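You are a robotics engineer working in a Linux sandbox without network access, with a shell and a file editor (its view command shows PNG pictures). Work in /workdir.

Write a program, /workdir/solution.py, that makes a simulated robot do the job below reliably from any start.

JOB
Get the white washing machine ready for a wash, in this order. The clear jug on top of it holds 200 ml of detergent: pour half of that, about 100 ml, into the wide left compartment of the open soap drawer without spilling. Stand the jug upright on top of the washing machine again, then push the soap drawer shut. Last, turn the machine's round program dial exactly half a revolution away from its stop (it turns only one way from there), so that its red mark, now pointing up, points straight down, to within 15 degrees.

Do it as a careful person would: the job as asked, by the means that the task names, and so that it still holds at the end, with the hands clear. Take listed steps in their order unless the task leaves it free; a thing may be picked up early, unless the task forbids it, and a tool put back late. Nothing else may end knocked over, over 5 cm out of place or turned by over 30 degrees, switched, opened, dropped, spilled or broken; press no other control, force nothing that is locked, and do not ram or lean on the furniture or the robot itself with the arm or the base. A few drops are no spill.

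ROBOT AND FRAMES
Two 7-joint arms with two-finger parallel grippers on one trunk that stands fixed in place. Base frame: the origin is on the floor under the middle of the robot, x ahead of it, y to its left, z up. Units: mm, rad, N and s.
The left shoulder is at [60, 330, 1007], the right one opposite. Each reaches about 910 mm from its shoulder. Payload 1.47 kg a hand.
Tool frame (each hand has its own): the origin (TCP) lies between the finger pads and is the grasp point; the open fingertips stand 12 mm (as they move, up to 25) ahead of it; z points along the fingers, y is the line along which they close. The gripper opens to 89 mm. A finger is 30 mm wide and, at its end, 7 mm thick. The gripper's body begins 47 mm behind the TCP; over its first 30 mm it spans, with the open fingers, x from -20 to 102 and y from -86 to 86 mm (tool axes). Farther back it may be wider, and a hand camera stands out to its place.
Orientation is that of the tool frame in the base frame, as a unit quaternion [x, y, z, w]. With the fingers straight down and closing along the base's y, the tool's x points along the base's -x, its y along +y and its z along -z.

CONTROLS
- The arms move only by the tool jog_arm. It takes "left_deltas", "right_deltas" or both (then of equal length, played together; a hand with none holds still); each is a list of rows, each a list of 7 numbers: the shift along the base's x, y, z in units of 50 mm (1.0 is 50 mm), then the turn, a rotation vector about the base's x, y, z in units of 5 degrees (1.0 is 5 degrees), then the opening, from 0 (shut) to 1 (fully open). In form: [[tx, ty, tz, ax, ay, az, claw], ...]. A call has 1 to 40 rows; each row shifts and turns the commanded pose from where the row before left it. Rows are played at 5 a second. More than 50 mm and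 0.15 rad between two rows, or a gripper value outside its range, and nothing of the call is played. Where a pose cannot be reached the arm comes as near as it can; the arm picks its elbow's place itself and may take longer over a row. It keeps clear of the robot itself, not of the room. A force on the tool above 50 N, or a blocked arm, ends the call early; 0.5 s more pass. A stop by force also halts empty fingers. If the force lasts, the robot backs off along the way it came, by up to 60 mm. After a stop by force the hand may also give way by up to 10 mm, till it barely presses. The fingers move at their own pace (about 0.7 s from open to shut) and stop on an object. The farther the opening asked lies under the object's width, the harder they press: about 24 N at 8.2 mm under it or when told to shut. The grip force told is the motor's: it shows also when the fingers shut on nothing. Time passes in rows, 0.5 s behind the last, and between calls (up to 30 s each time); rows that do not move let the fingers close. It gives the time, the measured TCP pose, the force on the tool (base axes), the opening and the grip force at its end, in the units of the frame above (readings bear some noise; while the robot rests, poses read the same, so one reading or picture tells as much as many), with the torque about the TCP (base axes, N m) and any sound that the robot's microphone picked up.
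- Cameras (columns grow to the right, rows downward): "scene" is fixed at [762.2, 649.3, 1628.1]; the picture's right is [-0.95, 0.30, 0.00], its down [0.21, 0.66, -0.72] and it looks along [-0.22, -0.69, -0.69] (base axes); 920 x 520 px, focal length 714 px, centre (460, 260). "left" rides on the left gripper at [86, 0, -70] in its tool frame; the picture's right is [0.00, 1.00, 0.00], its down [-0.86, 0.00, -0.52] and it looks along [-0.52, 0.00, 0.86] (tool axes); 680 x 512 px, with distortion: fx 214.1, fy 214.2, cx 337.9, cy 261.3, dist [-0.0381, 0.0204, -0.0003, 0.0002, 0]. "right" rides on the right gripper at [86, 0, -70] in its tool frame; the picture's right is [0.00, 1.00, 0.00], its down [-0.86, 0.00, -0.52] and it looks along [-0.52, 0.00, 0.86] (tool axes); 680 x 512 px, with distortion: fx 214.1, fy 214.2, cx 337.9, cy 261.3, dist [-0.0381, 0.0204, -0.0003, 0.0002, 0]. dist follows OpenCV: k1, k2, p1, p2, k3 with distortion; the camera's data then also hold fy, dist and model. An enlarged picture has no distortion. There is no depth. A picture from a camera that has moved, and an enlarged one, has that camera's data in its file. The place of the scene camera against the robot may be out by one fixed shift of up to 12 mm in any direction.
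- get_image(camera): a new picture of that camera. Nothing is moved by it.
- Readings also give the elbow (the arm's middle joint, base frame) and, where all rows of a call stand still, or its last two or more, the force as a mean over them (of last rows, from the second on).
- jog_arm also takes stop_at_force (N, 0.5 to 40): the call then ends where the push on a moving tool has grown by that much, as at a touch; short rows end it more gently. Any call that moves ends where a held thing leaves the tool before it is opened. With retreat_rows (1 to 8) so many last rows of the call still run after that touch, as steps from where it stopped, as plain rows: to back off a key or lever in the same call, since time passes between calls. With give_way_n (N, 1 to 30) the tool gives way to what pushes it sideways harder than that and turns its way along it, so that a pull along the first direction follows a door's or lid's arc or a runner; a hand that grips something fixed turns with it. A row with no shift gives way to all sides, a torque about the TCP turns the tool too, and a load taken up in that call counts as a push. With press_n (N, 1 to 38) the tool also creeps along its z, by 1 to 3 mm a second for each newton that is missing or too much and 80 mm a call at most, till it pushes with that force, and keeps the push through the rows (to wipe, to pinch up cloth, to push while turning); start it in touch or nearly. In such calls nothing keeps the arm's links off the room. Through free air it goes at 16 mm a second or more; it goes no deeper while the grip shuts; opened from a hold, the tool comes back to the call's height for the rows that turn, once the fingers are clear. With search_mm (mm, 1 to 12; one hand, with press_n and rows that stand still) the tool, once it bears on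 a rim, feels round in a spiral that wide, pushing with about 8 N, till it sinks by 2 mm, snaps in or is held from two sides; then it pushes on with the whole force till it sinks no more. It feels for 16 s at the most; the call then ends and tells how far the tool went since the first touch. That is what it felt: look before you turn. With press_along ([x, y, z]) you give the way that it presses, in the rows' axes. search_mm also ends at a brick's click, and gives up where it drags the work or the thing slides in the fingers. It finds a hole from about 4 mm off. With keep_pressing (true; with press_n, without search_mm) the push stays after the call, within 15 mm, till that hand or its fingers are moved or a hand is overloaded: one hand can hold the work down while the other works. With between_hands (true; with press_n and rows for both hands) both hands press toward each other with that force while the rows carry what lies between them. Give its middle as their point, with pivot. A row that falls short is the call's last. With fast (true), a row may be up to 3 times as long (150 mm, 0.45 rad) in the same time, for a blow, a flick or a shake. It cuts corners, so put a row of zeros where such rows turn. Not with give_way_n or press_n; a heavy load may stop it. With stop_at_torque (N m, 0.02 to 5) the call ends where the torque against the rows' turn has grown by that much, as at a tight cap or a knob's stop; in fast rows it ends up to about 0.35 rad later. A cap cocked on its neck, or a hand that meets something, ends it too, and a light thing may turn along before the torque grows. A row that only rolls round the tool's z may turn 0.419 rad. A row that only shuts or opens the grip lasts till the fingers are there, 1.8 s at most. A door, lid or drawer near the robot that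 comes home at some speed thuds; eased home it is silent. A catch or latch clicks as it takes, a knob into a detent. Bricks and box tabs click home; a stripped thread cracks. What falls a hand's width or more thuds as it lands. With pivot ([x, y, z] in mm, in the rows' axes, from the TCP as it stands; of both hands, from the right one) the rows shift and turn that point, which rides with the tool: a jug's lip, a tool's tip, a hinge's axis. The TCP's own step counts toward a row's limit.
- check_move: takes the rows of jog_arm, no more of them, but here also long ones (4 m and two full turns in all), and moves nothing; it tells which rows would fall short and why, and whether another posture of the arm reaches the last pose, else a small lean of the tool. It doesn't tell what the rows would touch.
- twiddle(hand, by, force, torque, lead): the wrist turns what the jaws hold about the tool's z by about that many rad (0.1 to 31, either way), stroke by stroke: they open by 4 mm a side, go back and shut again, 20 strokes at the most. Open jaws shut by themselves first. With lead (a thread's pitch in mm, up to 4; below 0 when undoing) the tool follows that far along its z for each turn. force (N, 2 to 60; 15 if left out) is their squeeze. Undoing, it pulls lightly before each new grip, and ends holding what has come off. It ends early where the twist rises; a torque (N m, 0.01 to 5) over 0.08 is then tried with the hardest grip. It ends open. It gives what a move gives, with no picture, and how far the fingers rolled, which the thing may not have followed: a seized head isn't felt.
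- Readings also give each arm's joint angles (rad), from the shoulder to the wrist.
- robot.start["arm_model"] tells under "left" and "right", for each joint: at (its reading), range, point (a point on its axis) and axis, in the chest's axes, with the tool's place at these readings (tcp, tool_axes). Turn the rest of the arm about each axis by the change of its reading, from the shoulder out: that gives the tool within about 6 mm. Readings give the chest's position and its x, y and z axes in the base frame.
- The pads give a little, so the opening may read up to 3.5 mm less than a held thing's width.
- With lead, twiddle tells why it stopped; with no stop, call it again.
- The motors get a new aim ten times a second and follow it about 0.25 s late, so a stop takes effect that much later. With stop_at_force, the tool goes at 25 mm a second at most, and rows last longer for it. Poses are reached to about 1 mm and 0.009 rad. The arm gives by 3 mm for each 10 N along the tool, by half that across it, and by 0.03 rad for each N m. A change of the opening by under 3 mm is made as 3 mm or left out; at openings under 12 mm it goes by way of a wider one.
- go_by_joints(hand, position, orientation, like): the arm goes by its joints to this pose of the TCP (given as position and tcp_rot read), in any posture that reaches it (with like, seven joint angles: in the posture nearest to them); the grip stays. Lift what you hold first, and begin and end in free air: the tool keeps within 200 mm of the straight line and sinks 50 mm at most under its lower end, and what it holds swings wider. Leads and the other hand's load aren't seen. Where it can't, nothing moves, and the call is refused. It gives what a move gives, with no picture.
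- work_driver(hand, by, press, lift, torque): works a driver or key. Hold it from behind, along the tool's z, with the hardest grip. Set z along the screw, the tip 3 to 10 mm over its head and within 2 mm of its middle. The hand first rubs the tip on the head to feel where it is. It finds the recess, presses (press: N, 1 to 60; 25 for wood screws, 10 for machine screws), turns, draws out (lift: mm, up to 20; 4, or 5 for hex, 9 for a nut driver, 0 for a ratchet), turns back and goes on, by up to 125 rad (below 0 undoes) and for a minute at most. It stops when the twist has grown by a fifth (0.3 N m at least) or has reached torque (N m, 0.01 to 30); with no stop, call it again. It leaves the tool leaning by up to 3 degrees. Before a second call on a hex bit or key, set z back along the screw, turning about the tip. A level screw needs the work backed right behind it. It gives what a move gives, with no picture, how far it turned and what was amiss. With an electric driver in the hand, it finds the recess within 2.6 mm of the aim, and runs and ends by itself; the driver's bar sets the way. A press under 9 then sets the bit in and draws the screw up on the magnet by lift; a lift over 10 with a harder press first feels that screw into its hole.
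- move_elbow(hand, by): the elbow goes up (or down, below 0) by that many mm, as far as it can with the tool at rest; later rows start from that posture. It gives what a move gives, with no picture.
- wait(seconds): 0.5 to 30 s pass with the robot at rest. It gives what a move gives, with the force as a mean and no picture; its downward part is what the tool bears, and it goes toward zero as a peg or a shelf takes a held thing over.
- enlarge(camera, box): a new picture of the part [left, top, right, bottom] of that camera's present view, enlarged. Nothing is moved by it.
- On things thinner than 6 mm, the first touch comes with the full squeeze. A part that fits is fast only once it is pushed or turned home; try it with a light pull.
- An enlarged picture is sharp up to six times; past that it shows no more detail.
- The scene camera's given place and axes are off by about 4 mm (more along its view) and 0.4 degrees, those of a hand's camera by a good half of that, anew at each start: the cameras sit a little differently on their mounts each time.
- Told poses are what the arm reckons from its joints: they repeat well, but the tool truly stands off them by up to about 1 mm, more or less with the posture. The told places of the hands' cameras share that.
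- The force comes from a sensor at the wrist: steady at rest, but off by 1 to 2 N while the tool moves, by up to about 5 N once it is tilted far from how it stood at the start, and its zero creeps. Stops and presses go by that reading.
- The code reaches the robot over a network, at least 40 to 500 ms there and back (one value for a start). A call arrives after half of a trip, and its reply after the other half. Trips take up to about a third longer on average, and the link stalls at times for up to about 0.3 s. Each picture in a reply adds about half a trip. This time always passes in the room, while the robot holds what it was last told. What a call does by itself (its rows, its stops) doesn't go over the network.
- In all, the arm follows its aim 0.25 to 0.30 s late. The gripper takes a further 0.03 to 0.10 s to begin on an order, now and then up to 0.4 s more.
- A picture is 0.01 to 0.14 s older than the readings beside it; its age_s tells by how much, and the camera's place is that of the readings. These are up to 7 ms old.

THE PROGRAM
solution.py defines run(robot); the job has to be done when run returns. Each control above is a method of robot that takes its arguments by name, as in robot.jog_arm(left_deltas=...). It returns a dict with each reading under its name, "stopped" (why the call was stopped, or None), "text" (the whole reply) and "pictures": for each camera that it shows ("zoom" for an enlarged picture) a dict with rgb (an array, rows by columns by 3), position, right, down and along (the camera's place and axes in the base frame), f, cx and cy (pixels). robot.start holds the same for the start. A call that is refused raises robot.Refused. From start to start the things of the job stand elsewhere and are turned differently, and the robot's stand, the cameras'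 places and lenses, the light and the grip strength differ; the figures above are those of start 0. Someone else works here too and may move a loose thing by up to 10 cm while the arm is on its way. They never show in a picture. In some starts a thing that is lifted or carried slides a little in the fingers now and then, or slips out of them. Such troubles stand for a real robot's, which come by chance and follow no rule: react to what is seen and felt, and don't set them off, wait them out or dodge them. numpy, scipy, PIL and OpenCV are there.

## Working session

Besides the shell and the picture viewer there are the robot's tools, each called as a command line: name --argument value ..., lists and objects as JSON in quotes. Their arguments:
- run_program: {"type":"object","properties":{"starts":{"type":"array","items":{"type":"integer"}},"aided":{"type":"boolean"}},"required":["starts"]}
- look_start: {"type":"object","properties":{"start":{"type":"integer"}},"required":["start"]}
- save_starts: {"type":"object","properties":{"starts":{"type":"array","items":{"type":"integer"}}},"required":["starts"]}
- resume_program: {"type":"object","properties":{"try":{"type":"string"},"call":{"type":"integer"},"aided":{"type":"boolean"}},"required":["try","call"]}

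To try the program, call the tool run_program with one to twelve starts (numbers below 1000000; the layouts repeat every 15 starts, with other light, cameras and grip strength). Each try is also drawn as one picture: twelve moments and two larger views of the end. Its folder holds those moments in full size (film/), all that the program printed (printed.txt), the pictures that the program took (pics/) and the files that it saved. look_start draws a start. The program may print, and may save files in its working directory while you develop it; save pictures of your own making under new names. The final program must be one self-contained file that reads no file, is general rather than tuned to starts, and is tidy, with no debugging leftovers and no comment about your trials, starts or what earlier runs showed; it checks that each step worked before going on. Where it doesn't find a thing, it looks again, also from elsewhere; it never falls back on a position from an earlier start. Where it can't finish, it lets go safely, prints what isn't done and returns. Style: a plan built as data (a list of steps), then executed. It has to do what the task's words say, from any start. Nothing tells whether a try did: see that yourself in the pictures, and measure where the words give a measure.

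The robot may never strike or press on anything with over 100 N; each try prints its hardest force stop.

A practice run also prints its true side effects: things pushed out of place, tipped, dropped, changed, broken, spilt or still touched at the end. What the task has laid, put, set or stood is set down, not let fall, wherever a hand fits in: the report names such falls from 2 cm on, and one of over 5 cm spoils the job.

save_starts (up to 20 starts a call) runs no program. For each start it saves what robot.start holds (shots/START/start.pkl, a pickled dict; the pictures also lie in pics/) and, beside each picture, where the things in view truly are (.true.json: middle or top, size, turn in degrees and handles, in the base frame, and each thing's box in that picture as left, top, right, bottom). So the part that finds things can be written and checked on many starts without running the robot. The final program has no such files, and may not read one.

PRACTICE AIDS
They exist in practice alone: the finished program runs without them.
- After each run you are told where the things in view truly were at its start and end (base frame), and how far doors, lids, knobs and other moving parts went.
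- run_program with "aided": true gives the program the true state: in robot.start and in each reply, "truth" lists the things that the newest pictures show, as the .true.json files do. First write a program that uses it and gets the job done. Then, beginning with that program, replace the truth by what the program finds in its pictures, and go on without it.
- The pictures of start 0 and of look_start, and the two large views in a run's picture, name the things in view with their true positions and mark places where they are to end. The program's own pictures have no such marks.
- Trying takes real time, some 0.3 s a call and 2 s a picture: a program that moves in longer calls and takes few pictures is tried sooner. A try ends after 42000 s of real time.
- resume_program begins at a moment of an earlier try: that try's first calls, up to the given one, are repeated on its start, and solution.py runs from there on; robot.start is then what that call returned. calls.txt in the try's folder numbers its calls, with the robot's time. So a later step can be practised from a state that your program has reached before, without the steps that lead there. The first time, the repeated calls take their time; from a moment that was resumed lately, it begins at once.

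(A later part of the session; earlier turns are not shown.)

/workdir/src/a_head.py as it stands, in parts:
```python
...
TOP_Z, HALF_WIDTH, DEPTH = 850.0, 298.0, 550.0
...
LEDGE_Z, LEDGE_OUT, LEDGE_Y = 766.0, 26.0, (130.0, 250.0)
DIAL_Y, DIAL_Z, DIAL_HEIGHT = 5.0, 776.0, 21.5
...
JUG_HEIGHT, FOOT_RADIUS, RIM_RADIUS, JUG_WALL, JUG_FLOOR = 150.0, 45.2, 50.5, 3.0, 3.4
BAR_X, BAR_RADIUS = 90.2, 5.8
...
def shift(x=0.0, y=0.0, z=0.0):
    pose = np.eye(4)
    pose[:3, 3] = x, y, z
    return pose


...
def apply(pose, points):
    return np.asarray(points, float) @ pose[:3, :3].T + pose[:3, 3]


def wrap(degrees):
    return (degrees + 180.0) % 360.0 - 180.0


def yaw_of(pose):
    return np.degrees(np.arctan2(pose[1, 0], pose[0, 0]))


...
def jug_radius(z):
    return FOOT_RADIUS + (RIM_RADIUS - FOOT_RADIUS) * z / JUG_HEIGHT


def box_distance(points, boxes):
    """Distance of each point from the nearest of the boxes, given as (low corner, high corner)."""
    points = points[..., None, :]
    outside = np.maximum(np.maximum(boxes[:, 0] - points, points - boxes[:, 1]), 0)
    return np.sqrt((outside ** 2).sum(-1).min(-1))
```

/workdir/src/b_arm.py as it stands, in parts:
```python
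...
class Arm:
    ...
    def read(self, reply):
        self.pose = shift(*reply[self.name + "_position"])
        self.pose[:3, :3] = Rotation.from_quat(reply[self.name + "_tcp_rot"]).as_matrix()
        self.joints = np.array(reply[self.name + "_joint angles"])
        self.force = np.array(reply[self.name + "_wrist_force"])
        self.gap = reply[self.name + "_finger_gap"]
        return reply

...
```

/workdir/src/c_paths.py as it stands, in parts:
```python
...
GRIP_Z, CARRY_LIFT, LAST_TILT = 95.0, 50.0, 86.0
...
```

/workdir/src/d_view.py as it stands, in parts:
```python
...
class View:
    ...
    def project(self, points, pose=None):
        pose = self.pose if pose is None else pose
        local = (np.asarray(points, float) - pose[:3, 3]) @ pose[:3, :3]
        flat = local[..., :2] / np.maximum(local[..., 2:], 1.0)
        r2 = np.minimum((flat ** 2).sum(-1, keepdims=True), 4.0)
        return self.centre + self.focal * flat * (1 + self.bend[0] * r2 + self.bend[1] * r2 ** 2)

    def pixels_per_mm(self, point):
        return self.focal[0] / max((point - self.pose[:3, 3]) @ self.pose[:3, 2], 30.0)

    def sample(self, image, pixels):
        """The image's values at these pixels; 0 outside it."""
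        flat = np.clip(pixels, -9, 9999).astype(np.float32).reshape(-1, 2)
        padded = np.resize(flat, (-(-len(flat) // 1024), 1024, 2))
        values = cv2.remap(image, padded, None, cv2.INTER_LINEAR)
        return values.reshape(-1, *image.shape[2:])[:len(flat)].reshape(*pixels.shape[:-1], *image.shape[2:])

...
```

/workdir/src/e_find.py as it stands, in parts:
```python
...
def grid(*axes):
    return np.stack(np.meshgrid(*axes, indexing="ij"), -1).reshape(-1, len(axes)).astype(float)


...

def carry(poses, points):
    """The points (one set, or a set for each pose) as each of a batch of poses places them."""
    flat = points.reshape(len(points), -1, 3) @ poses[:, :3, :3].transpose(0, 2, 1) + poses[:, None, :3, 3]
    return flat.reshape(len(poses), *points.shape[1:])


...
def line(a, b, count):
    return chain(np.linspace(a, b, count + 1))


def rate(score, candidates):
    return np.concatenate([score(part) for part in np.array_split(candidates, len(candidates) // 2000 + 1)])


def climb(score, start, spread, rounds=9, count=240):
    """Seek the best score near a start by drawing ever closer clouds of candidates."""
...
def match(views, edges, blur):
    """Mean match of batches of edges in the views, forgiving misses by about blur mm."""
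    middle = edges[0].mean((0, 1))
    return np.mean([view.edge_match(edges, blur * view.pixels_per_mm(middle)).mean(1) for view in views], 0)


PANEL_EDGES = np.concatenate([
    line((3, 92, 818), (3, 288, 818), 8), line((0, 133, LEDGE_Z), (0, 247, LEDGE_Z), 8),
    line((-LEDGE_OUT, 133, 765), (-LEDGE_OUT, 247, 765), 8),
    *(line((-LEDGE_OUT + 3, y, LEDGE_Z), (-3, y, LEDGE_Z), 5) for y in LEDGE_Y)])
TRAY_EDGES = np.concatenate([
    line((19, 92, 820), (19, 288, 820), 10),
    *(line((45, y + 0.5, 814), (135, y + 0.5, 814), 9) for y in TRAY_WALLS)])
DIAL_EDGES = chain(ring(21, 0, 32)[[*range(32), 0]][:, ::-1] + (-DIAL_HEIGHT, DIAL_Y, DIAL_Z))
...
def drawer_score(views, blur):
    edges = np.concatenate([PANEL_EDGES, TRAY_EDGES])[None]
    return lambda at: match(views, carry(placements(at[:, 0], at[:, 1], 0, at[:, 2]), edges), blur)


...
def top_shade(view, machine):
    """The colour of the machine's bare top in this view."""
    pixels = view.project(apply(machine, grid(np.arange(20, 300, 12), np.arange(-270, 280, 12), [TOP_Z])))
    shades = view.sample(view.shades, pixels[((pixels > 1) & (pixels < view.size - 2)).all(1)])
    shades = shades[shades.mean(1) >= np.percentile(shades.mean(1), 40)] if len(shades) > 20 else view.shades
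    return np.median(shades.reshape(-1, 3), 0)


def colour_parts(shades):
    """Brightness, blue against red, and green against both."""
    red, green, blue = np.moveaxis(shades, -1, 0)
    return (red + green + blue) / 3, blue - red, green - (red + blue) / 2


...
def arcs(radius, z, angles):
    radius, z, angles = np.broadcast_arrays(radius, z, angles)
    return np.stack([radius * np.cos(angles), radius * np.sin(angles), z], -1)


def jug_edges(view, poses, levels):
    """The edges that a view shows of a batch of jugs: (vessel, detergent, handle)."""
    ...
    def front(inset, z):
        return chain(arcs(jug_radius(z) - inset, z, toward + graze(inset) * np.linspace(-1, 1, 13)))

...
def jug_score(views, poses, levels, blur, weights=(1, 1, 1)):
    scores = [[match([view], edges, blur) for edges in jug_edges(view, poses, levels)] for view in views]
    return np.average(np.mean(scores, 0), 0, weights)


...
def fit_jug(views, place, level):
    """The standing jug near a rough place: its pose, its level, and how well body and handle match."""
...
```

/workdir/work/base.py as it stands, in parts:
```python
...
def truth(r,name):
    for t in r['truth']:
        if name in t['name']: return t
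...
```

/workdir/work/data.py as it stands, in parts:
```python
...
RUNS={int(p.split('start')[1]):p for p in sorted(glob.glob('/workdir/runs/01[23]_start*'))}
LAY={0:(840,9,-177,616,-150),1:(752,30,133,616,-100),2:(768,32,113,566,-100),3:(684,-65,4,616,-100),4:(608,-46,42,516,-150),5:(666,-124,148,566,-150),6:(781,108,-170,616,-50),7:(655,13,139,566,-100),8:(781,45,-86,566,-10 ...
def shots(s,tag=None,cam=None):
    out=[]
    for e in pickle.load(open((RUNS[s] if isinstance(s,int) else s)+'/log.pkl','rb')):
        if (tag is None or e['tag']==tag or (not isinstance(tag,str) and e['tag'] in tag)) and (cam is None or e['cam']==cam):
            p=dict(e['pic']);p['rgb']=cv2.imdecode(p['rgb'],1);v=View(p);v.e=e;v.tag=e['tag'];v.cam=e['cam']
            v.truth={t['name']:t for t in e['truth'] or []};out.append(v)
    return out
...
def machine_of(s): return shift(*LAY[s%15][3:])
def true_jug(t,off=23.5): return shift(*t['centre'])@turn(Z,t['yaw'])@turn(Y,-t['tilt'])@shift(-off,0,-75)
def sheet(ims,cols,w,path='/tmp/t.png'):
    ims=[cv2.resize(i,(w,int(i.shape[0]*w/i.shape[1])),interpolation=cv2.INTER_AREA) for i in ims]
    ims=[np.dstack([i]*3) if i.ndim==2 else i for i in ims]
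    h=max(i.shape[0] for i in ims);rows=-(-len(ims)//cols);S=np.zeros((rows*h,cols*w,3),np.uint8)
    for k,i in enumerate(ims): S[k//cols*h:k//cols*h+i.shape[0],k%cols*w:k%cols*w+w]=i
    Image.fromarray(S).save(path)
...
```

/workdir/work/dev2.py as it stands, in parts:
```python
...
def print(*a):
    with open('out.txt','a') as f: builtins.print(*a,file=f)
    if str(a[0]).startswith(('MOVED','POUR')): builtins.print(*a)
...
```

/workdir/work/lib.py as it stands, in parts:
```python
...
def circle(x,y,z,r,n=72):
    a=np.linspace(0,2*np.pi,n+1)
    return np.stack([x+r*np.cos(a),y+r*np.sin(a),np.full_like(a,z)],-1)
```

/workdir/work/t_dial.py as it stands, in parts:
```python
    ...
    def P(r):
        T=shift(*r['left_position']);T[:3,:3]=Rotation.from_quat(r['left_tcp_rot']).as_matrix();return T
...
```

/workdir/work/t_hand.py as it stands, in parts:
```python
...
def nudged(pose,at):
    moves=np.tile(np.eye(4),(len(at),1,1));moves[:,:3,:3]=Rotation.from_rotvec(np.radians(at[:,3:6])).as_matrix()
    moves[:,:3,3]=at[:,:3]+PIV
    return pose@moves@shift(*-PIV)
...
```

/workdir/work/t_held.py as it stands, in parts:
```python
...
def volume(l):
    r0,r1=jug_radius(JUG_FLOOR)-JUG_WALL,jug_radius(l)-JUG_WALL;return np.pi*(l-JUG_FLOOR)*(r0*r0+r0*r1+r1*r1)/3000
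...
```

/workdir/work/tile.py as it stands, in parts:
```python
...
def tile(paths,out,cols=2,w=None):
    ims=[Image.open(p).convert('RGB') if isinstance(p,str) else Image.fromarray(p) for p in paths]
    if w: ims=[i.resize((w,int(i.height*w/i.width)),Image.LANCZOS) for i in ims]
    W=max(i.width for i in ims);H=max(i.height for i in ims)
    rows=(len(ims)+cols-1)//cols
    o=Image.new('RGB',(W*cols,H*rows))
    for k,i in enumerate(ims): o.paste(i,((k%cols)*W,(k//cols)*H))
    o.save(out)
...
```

View /tmp/t.png

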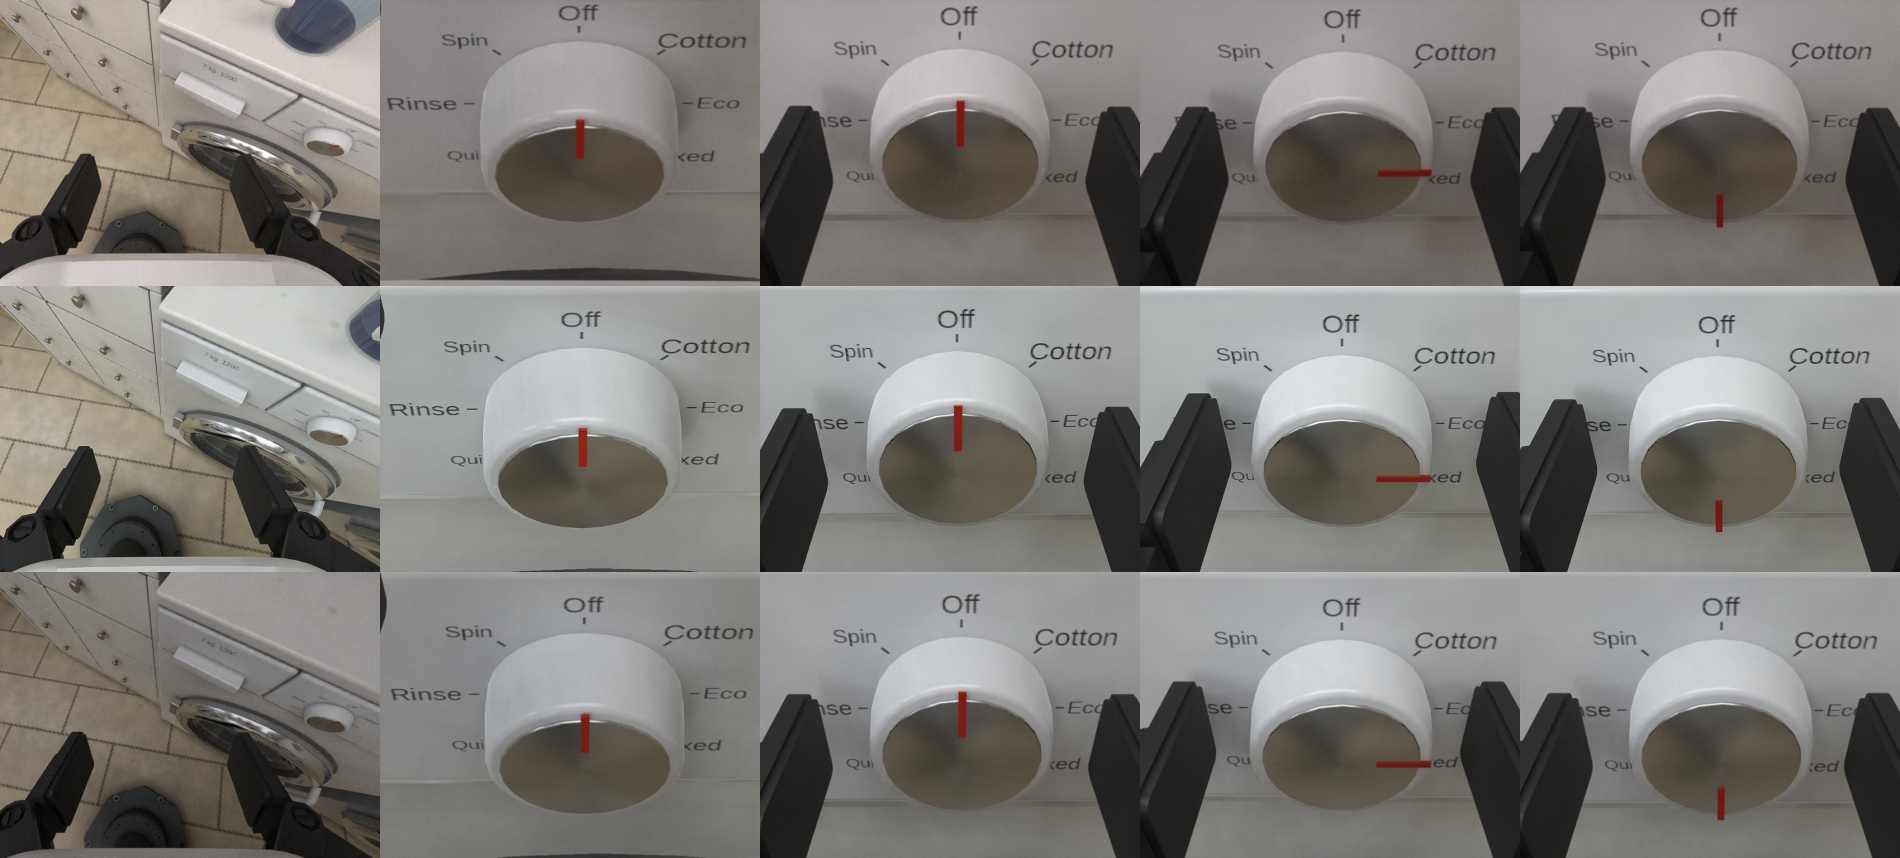

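```bash
cd /workdir && python - <<'E'
s=open('src/e_find.py').read()
s+='''

def fit_held_jug(view, expected, level, spread):
    """The held jug as a camera sees it from outside: its pose, its level, and how well they match."""
    def score(blur, weights):
        return lambda at: jug_score([view], nudged(expected, at), np.clip(at[:, 6], 5, 70), blur, weights)

    at = climb(score(3.0, (1, 1, 0.5)), (0, 0, 0, 0, 0, 0, level), (spread, spread, spread, 1.5, 1.5, 2, 4), 10, 300)[0]
    at = climb(score(1.2, (1, 0.5, 0.5)), at, (2, 2, 2, 1, 1, 1.5, 2), 10, 300)[0]
    filled = np.c_[np.tile(at[:6], (120, 1)), np.linspace(6, 66, 120)]
    at = filled[score(0.8, (0, 1, 0))(filled).argmax()]
    at = climb(score(0.5, (1, 2, 0.5)), at, (0.7, 0.7, 0.7, 0.4, 0.4, 0.8, 0.7), 10, 300)[0]
    return nudged(expected, at[None])[0], at[6], score(0.5, (0, 1, 0))(at[None])[0]


def fit_jug_in_hand(view, expected):
    """The held jug as the holding hand's camera sees it, slid in the fingers or not, and how well it matches."""
    def score(blur):
        def rated(at):
            vessel, _, handle = jug_edges(view, nudged(expected, at), np.full(len(at), 20.0))
            above_fingers = handle.reshape(len(at), 2, -1, 2, 3)[:, :, :5].reshape(len(at), -1, 2, 3)
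            return (match([view], vessel, blur) + 0.4 * match([view], above_fingers, blur)) / 1.4 - strain(at)
        return rated

    def strain(at):
        return 3e-4 * (at[:, :3] ** 2).sum(1) + 1e-3 * at[:, 4] ** 2

    starts = (climb(score(1.5), (0, 0, -1, lean, -1, 0), (1.5, 2, 2.5, 2.5, 1.5, 3), 10, 400)[0] for lean in (0, 6, -6))
    at, quality = max((climb(score(0.5), at, [0.7] * 6, 10, 300) for at in starts), key=lambda found: found[1])
    return nudged(expected, at[None])[0], quality


def find_things(views, machine, jug):
    """Boxes in the machine frame round what stands on the top beside the jug: all that hides it in each view."""
    heights = TOP_Z + np.arange(6, 320, 12)
    cells = grid(np.arange(20, DEPTH, 10), np.arange(25 - HALF_WIDTH, HALF_WIDTH - 20, 10), heights)
    filled = np.hypot(*(apply(machine, cells) - jug[:3, 3])[:, :2].T) > RIM_RADIUS + 30
    for view in views:
        light, blue, green = colour_parts(cv2.GaussianBlur(view.shades, (0, 0), 0.8) - top_shade(view, machine))
        odd = (light < -0.7) | (np.abs(blue) > 0.3) | (np.abs(green) > 0.2)
        odd = cv2.morphologyEx(odd.astype(np.float32), cv2.MORPH_CLOSE, np.ones((9, 9)))
        filled &= view.sample(odd, view.project(apply(machine, cells))) > 0.5
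    tall = 12 * np.cumprod(filled.reshape(-1, len(heights)), 1).sum(1)
    places, boxes = cells[::len(heights), :2], []
    for strip, high in itertools.product(np.arange(-HALF_WIDTH, HALF_WIDTH, 50), (True, False)):
        part = (places[:, 1] >= strip) & (places[:, 1] < strip + 50) & (tall > 12) & ((tall > 70) == high)
        if part.sum() >= 3:
            top = TOP_Z + (max(tall[part].max(), 280) if high else tall[part].max())
            boxes.append([(*(places[part].min(0) - 12), 0), (*(places[part].max(0) + 12), top)])
    return boxes


def seen_slide(view, machine):
    """How far the drawer stands out, by the edges of its ledge."""
    slides = np.arange(-10.0, 200)
    return slides[match([view], apply(machine, LEDGE_EDGES - slides[:, None, None, None] * X), 1.5).argmax()]


def fit_dial(views, dial):
    """The dial's pose from close-ups of its round face, and how well it matches."""
    face = DIAL_EDGES - (0, DIAL_Y, DIAL_Z)

    def score(blur):
        return lambda at: match(views, apply(dial, face + at[:, None, None]), blur)

    offsets = grid(*[np.arange(-16, 17, 1.6)] * 3)
    at, quality = climb(score(0.3), offsets[rate(score(0.9), offsets).argmax()], (1, 1, 1))
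    return dial @ shift(*at), quality


def mark_angle(view, dial):
    """Where the red mark points, clockwise from straight up, or None where it isn't seen."""
    angles, radii = np.radians(np.arange(0.0, 360.0))[:, None], np.linspace(12, 21, 7)
    points = arcs(radii, -DIAL_HEIGHT - 1.0, angles)[..., [2, 1, 0]] * (1, -1, 1)
    red, green, blue = np.moveaxis(view.sample(view.shades, view.project(apply(dial, points))), -1, 0)
    redness = (red - (green + blue) / 2 > 0.6).mean(1)
    if redness.max() < 0.5:
        return None
    return np.degrees(np.angle((redness * np.exp(1j * angles[:, 0])).sum()))
'''
s=s.replace('''def carry(poses, points):''','''def nudged(jug, nudges):
    """A batch of the jug's poses, each shifted and turned a little about the middle of its handle."""
    moves = np.tile(np.eye(4), (len(nudges), 1, 1))
    moves[:, :3, :3] = Rotation.from_rotvec(np.radians(nudges[:, 3:6])).as_matrix()
    moves[:, :3, 3] = nudges[:, :3]
    return jug @ shift(BAR_X, 0, GRIP_Z) @ moves @ shift(-BAR_X, 0, -GRIP_Z)


def carry(poses, points):''')
s=s.replace('''PANEL_EDGES = np.concatenate([
    line((3, 92, 818), (3, 288, 818), 8), line((0, 133, LEDGE_Z), (0, 247, LEDGE_Z), 8),
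    line((-LEDGE_OUT, 133, 765), (-LEDGE_OUT, 247, 765), 8),
''','''LEDGE_EDGES = np.concatenate([
    line((0, 133, LEDGE_Z), (0, 247, LEDGE_Z), 8), line((-LEDGE_OUT, 133, 765), (-LEDGE_OUT, 247, 765), 8),
''').replace('''    line((19, 92, 820), (19, 288, 820), 10),
''','''    line((3, 92, 818), (3, 288, 818), 8), line((19, 92, 820), (19, 288, 820), 10),
''').replace('[PANEL_EDGES, TRAY_EDGES]','[LEDGE_EDGES, TRAY_EDGES]')
open('src/e_find.py','w').write(s)
s=open('src/a_head.py').read()
s=s.replace('''def box_distance(''','''def volume(level):
    """Millilitres in the jug when its axis is covered to this height."""
    low, high = jug_radius(JUG_FLOOR) - JUG_WALL, jug_radius(level) - JUG_WALL
    return np.pi * (level - JUG_FLOOR) * (low * low + low * high + high * high) / 3000


def box_distance(''')
open('src/a_head.py','w').write(s)
E
cat > work/t_rest.py <<'E'
exec(open('/workdir/work/data.py').read())
ims=[]
for s in sorted(RUNS):
    T=machine_of(s);D=T@shift(0,DIAL_Y,DIAL_Z);V=shots(s,('dial_look','dial_rest','dial_after'));o=[]
    if V:
        for vs in ([V[0]],[V[1]],V[:2]):
            d,q=fit_dial(vs,D@shift(4,-5,3));o.append(f"{(d[:3,3]-D[:3,3]).round(1)} {q:.2f}")
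        o.append(str([round(float(mark_angle(v,fit_dial([v],D)[0])),1) for v in V]))
    o.append(str([seen_slide(v,T) for v in shots(s,('filled','shutd'))]))
    print(s,*o)
    x,y,yaw=LAY[s][:3];W=shots(s,'survey_top');B=find_things(W,T,shift(x,y,850))
    im=np.full((600,560,3),255,np.uint8);P=lambda x,y:(int(280-y*.9),int(560-x))
    for lo,hi in B: cv2.rectangle(im,P(*lo[:2]),P(*hi[:2]),(255,0,0) if hi[2]>930 else (0,0,255),2)
    for x0,y0,r in((334,150,38),(234,-50,40),(474,10,50),(440,-160,55),(x-T[0,3],y-T[1,3],50)): cv2.circle(im,P(x0,y0),r,(0,160,0),2)
    ims.append(im)
ims.append(W[0].rgb);ims.append(W[1].rgb)
sheet(ims,6,300)
print(V[0].e['read'].keys())
E
python work/t_rest.py
```

```text
1 [ 5.9 -1.3 -0.6] 1.02 [ 6.4 -1.3 -0.7] 1.02 [ 5.8 -1.3 -0.2] 0.99 [-0.3, -0.1, 87.2, 179.6] [np.float64(164.0), np.float64(0.0)]
2 [ 4.4 -3.6  0.3] 1.02 [ 5.1 -3.8  0.4] 1.08 [ 4.2 -3.7  1.1] 0.93 [-0.2, 0.1, 87.2, 179.9] [np.float64(164.0), np.float64(2.0)]
3 [ 4.5 -2.  -3.6] 1.05 [ 4.7 -2.3 -3.2] 0.97 [ 4.2 -2.1 -2.8] 0.92 [-0.0, -0.0, 87.3, 179.3] [np.float64(161.0), np.float64(-1.0)]
4 [ 4.  -1.6  0.8] 1.09 [ 2.1 -1.3  2.3] 0.77 [ 3.8 -1.4  1.2] 1.03 [-0.3, -0.1, 87.5, -179.8] [np.float64(160.0), np.float64(-4.0)]
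5 [ 0.4 -0.8 -2.4] 1.10 [ 0.7 -0.9 -2.1] 1.11 [ 0.1 -0.9 -1.7] 1.03 [0.2, 0.4, 86.4, 179.6] [np.float64(163.0), np.float64(1.0)]
6 [ 3.2 -0.6 -2.9] 1.08 [ 2.8 -0.4 -2.2] 1.04 [ 3.  -0.5 -2.4] 1.06 [-0.5, -0.6, 88.0, -179.8] [np.float64(162.0), np.float64(0.0)]
7 [ 3.3 -2.8  1.2] 1.03 [ 3.9 -2.7  1.5] 1.02 [ 2.9 -2.8  2.2] 0.89 [-0.3, -0.1, 87.2, 179.9] [np.float64(159.0), np.float64(-3.0)]
8 [2.5 0.4 0. ] 1.06 [3.3 0.3 0.3] 1.07 [2.1 0.4 1.1] 0.89 [0.1, 0.3, 87.4, 179.9] [np.float64(161.0), np.float64(-1.0)]
9 [-0.3  0.8  0.8] 1.06 [0.9 0.8 0.5] 1.09 [-0.5  0.7  1.4] 0.93 [0.3, 0.2] [np.float64(161.0), np.float64(0.0)]
10 [ 2.5 -3.3  0.4] 1.03 [ 2.4 -3.7  1.2] 1.02 [ 2.  -3.5  1.5] 0.95 [-0.3, -0.2, 87.4, 179.9] [np.float64(90.0), np.float64(-4.0)]
11 [ 0.2 -0.3 -4.4] 1.00 [ 0.2 -0.2 -3.2] 0.95 [-0.4 -0.1 -2.7] 0.87 [-0.4, -0.3, 87.8, -179.0] [np.float64(165.0), np.float64(4.0)]
12 [ 0.2 -2.6 -2.1] 1.08 [ 0.  -2.3 -1.3] 1.03 [-0.2 -2.4 -1.2] 0.99 [-0.4, -0.0, 87.3, 179.6] [np.float64(166.0), np.float64(4.0)]
13 [ 1.6 -0.8  0.8] 1.10 [ 1.9 -1.2  1. ] 1.08 [ 1.3 -1.   1.5] 1.00 [-0.1, -0.2, 87.6, 179.6] [np.float64(164.0), np.float64(3.0)]
14 [-1.8  0.7  0.8] 1.05 [-1.7  0.8  1.4] 1.04 [-2.2  0.9  1.8] 0.98 [-0.6, -0.6, 88.0, -179.8] [np.float64(160.0), np.float64(-4.0)]
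dict_keys(['stopped', 'time_s', 'left_position', 'left_tcp_rot', 'left_wrist_force', 'left_wrist_torque', 'left_finger_gap', 'left_grip_force', 'left_joint angles', 'left_elbow', 'right_position', 'right_tcp_rot', 'right_wrist_force', 'right_wrist_torque', 'right_finger_gap', 'right_grip_force', 'right_joint angles', 'right_elbow', "right joints allow a turn about the tool's z of", 'chest position', 'chest axes'])
```

View /tmp/t.png

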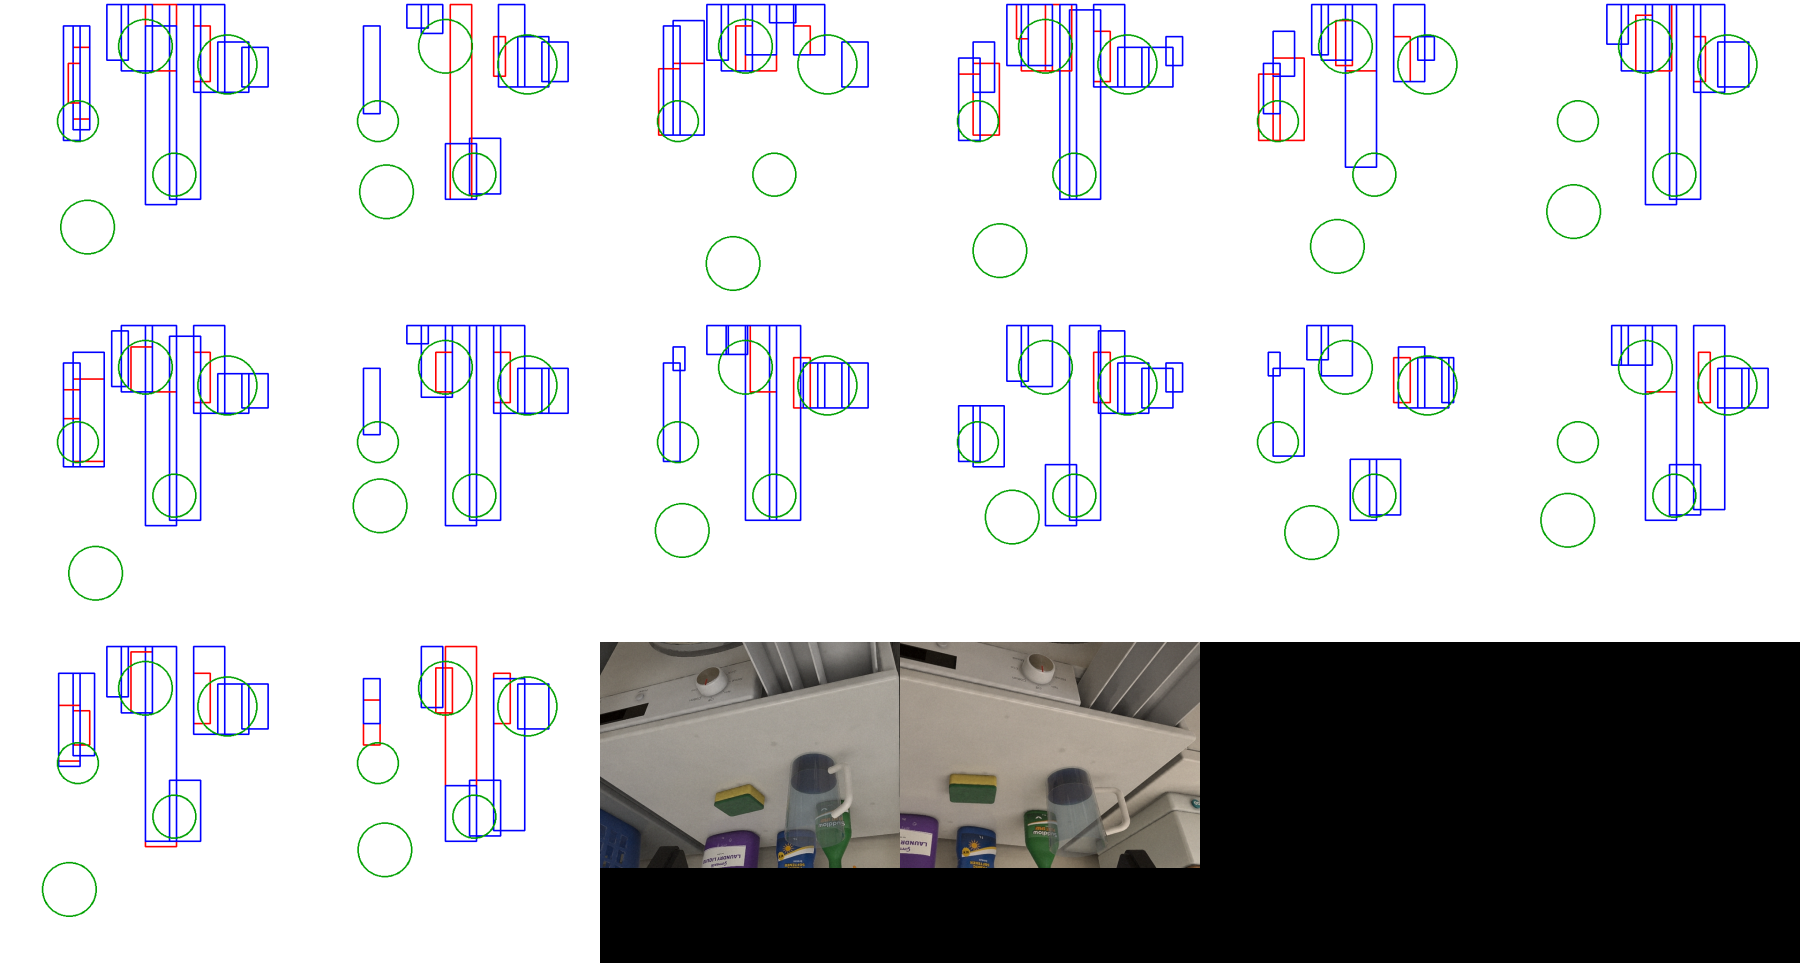

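```bash
cd /workdir && python - <<'E'
s=open('src/e_find.py').read()
a=s.index('def find_things');b=s.index('def seen_slide')
s=s[:a]+'''def find_things(views, machine, jug):
    """Boxes in the machine frame to keep out of: the top behind the jug, and what stands on it farther front."""
    back = max(DEPTH / 2, apply(np.linalg.inv(machine), jug[:3, 3])[0] + RIM_RADIUS + 15)
    heights = TOP_Z + np.arange(8, 320, 12)
    cells = grid(np.arange(20, back, 10), np.arange(25 - HALF_WIDTH, HALF_WIDTH - 20, 10), heights)
    filled = np.hypot(*(apply(machine, cells) - jug[:3, 3])[:, :2].T) > RIM_RADIUS + 30
    for view in views:
        light, blue, green = colour_parts(cv2.GaussianBlur(view.shades, (0, 0), 0.6) - top_shade(view, machine))
        bare = (light > -0.7) & (np.abs(blue) < 0.3) & (np.abs(green) < 0.2)
        margin = 1 + 2 * round(8 * view.pixels_per_mm(jug[:3, 3]))
        bare = cv2.erode(bare.astype(np.float32), np.ones((margin, margin)))
        filled &= view.sample(bare, view.project(apply(machine, cells))) < 0.5
    tall = 12 * np.cumprod(filled.reshape(-1, len(heights)), 1).sum(1)
    places, boxes = cells[::len(heights), :2], [[(back + 10, -HALF_WIDTH, 0), (DEPTH, HALF_WIDTH, TOP_Z + 310)]]
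    for strip in np.arange(-HALF_WIDTH, HALF_WIDTH, 60):
        part = (places[:, 1] >= strip) & (places[:, 1] < strip + 60) & (tall > 12)
        if part.sum() >= 4:
            boxes.append([(*(places[part].min(0) - 5), 0), (*(places[part].max(0) + 5), TOP_Z + tall[part].max())])
    return boxes


'''+s[b:]
open('src/e_find.py','w').write(s)
E
cat > work/t_things.py <<'E'
exec(open('/workdir/work/data.py').read())
for s in sorted(RUNS):
    T=machine_of(s)
    x,y,yaw=LAY[s][:3];W=shots(s,('survey','scene'));B=find_things(W,T,shift(x,y,850))
    print(s,(x-T[0,3],y-T[1,3]),[np.array(b).astype(int).ravel()[[0,3,1,4,5]].tolist() for b in B])
E
python work/t_things.py
```

```text
1 (np.float64(136.0), np.float64(130.0)) [[285, 550, -298, 298, 1160], [185, 275, -108, -58, 910], [175, 265, -58, 2, 922]]
2 (np.float64(202.0), np.float64(132.0)) [[285, 550, -298, 298, 1160], [185, 275, -108, -58, 910], [175, 265, -58, 2, 922]]
3 (np.float64(68.0), np.float64(35.0)) [[285, 550, -298, 298, 1160]]
4 (np.float64(92.0), np.float64(104.0)) [[285, 550, -298, 298, 1160], [195, 275, -108, -58, 910], [185, 225, -58, -28, 922]]
5 (np.float64(100.0), np.float64(26.0)) [[285, 550, -298, 298, 1160], [235, 275, -28, 2, 886]]
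6 (np.float64(165.0), np.float64(158.0)) [[285, 550, -298, 298, 1160], [195, 275, -108, -58, 910], [185, 275, -58, 2, 910]]
7 (np.float64(89.0), np.float64(113.0)) [[285, 550, -298, 298, 1160], [195, 275, -108, -58, 910], [185, 275, -58, 2, 922]]
8 (np.float64(215.0), np.float64(145.0)) [[290, 550, -298, 298, 1160], [185, 275, -108, -58, 910], [175, 275, -58, 2, 922]]
9 (np.float64(169.0), np.float64(141.0)) [[285, 550, -298, 298, 1160], [205, 275, -108, -58, 910], [195, 275, -58, 2, 910]]
10 (np.float64(194.0), np.float64(78.0)) [[285, 550, -298, 298, 1160], [195, 275, -108, -58, 898], [185, 275, -58, 2, 922]]
11 (np.float64(165.0), np.float64(80.0)) [[285, 550, -298, 298, 1160], [195, 275, -108, -58, 922], [185, 275, -58, 2, 922]]
12 (np.float64(188.0), np.float64(171.0)) [[285, 550, -298, 298, 1160], [185, 275, -108, -58, 910], [185, 275, -58, 2, 922]]
13 (np.float64(98.0), np.float64(167.0)) [[285, 550, -298, 298, 1160], [195, 275, -108, -58, 910], [195, 275, -58, 2, 922]]
14 (np.float64(172.0), np.float64(135.0)) [[285, 550, -298, 298, 1160], [185, 275, -118, -58, 922], [175, 275, -58, 2, 934]]
```

```bash
cd /workdir && cat > work/t_near.py <<'E'
exec(open('/workdir/work/data.py').read())
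for s in eval(sys.argv[1]):
    o=[];T=machine_of(s)
    for v in shots(s,('rim_high','rim_after','jug_high','jug_near','jug_mouth','stood')):
        t=true_jug(v.truth['water jug'],24);l0=20 if v.tag=='stood' else 38
        J,l,b,h=fit_jug([v],t[:3,3]+(4,-4,0),l0);w=fit_jug([v],t[:3,3]+(40,-40,0),l0)
        o.append(f"{v.tag[-5:]} {(J[:2,3]-t[:2,3]).round(0)} {wrap(yaw_of(J)-yaw_of(t)):.0f}° {volume(l):.0f} {b:.2f} {h:.2f} w{w[2]:.2f} |")
    print(s,*o)
E
(python work/t_near.py "(1,2,3,4,5,6,7)" > /tmp/o1.txt 2>&1 & python work/t_near.py "range(8,15)" > /tmp/o2.txt 2>&1; wait); cat /tmp/o1.txt /tmp/o2.txt
cat > work/v2.py <<'E'
exec(open('/workdir/work/data.py').read())
ims=[]
for s in sorted(RUNS):
    v=shots(s,'filled')[0];ims.append(v.rgb)
sheet(ims,5,360)
E
python work/v2.py
```

```text
1 _high [3. 1.] 1° 199 0.53 0.67 w0.53 | _near [3. 1.] 1° 201 0.53 0.64 w0.53 | mouth [3. 1.] 1° 200 0.63 0.64 w0.63 | stood [3. 1.] 1° 108 0.53 0.67 w0.36 |
2 _high [ 3. -2.] 0° 212 0.53 0.58 w0.11 | _near [ 3. -2.] 0° 210 0.50 0.60 w0.50 | mouth [ 3. -2.] -0° 210 0.51 0.57 w0.20 | stood [ 3. -2.] 1° 82 0.48 0.66 w0.34 |
3 _high [1. 2.] 134° 186 0.50 0.33 w0.50 | after [-1.  1.] -2° 176 0.49 0.35 w0.04 | _high [ 1. -0.] 3° 194 0.55 0.64 w0.55 | _near [ 0. -0.] 3° 195 0.53 0.51 w0.53 | mouth [ 1. -0.] 3° 194 0.60 0.51 w0.60 | stood [ 1. -0.] 3° 87 0.50 0.53 w0.23 |
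4 _high [ 2. -0.] 1° 209 0.55 0.78 w0.55 | _near [ 1. -0.] 1° 212 0.54 0.71 w0.25 | mouth [ 1. -0.] 1° 211 0.61 0.63 w0.61 | stood [ 1. -0.] 1° 106 0.55 0.70 w0.20 |
5 _high [-0.  3.] 1° 201 0.48 0.65 w0.08 | _near [-1.  3.] 1° 208 0.45 0.59 w0.14 | mouth [-1.  2.] 1° 207 0.50 0.57 w0.27 | stood [-1.  2.] 1° 88 0.44 0.61 w0.14 |
6 _high [-1. -0.] 1° 199 0.52 0.76 w0.14 | _near [-2. -0.] 1° 202 0.58 0.64 w0.58 | mouth [-2.  0.] 1° 201 0.67 0.62 w0.28 | stood [-2.  0.] 1° 98 0.56 0.64 w0.12 |
7 _high [ 2. -0.] 0° 205 0.48 0.59 w0.48 | _near [ 1. -0.] -0° 211 0.48 0.55 w0.48 | mouth [ 1. -0.] -0° 211 0.47 0.55 w0.47 | stood [ 2. -0.] 0° 99 0.51 0.57 w0.51 |
8 _high [ 1. -2.] -1° 200 0.55 0.66 w0.11 | _near [ 1. -3.] -1° 207 0.52 0.68 w0.16 | mouth [ 1. -3.] -1° 210 0.55 0.58 w0.15 | stood [ 2. -3.] -2° 94 0.50 0.69 w0.15 |
9 _high [-1. -1.] 1° 186 0.58 0.30 w0.19 | _near [-3.  1.] -0° 212 0.51 0.58 w0.17 | mouth [-2.  1.] -1° 214 0.54 0.61 w0.29 | stood [-2.  1.] 0° 89 0.60 0.67 w0.17 |
10 _high [ 1. -4.] -0° 217 0.50 0.65 w0.50 | _near [ 1. -6.] 175° 197 0.44 0.30 w0.44 | mouth [ 1. -3.] -1° 218 0.54 0.39 w0.54 | stood [ 1. -3.] -1° 101 0.47 0.48 w0.47 |
11 _high [ 0. -1.] 1° 200 0.57 0.67 w0.57 | _near [ 0. -1.] 1° 210 0.58 0.60 w0.58 | mouth [ 0. -1.] 163° 207 0.60 0.32 w0.60 | stood [-0. -1.] 1° 66 0.57 0.58 w0.16 |
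12 _high [-5.  1.] -1° 212 0.49 0.68 w0.15 | _near [-4. -0.] -1° 211 0.51 0.63 w0.12 | mouth [-4. -0.] -1° 210 0.47 0.55 w0.09 | stood [-3.  1.] -1° 99 0.45 0.57 w0.11 |
13 _high [ 1. -3.] -142° 185 0.50 0.30 w0.15 | after [-4. -3.] 2° 176 0.49 0.39 w0.10 | _high [-1.  1.] -0° 196 0.62 0.69 w0.09 | _near [-2.  0.] -0° 194 0.61 0.62 w0.23 | mouth [-1.  0.] -1° 195 0.60 0.57 w0.17 | stood [-1. -0.] -1° 101 0.61 0.63 w0.21 |
14 _high [1. 0.] 0° 219 0.50 0.62 w0.50 | _near [1. 0.] -0° 215 0.45 0.59 w0.45 | mouth [1. 0.] -0° 215 0.50 0.56 w0.50 | stood [2. 1.] 0° 102 0.45 0.62 w0.32 |
```

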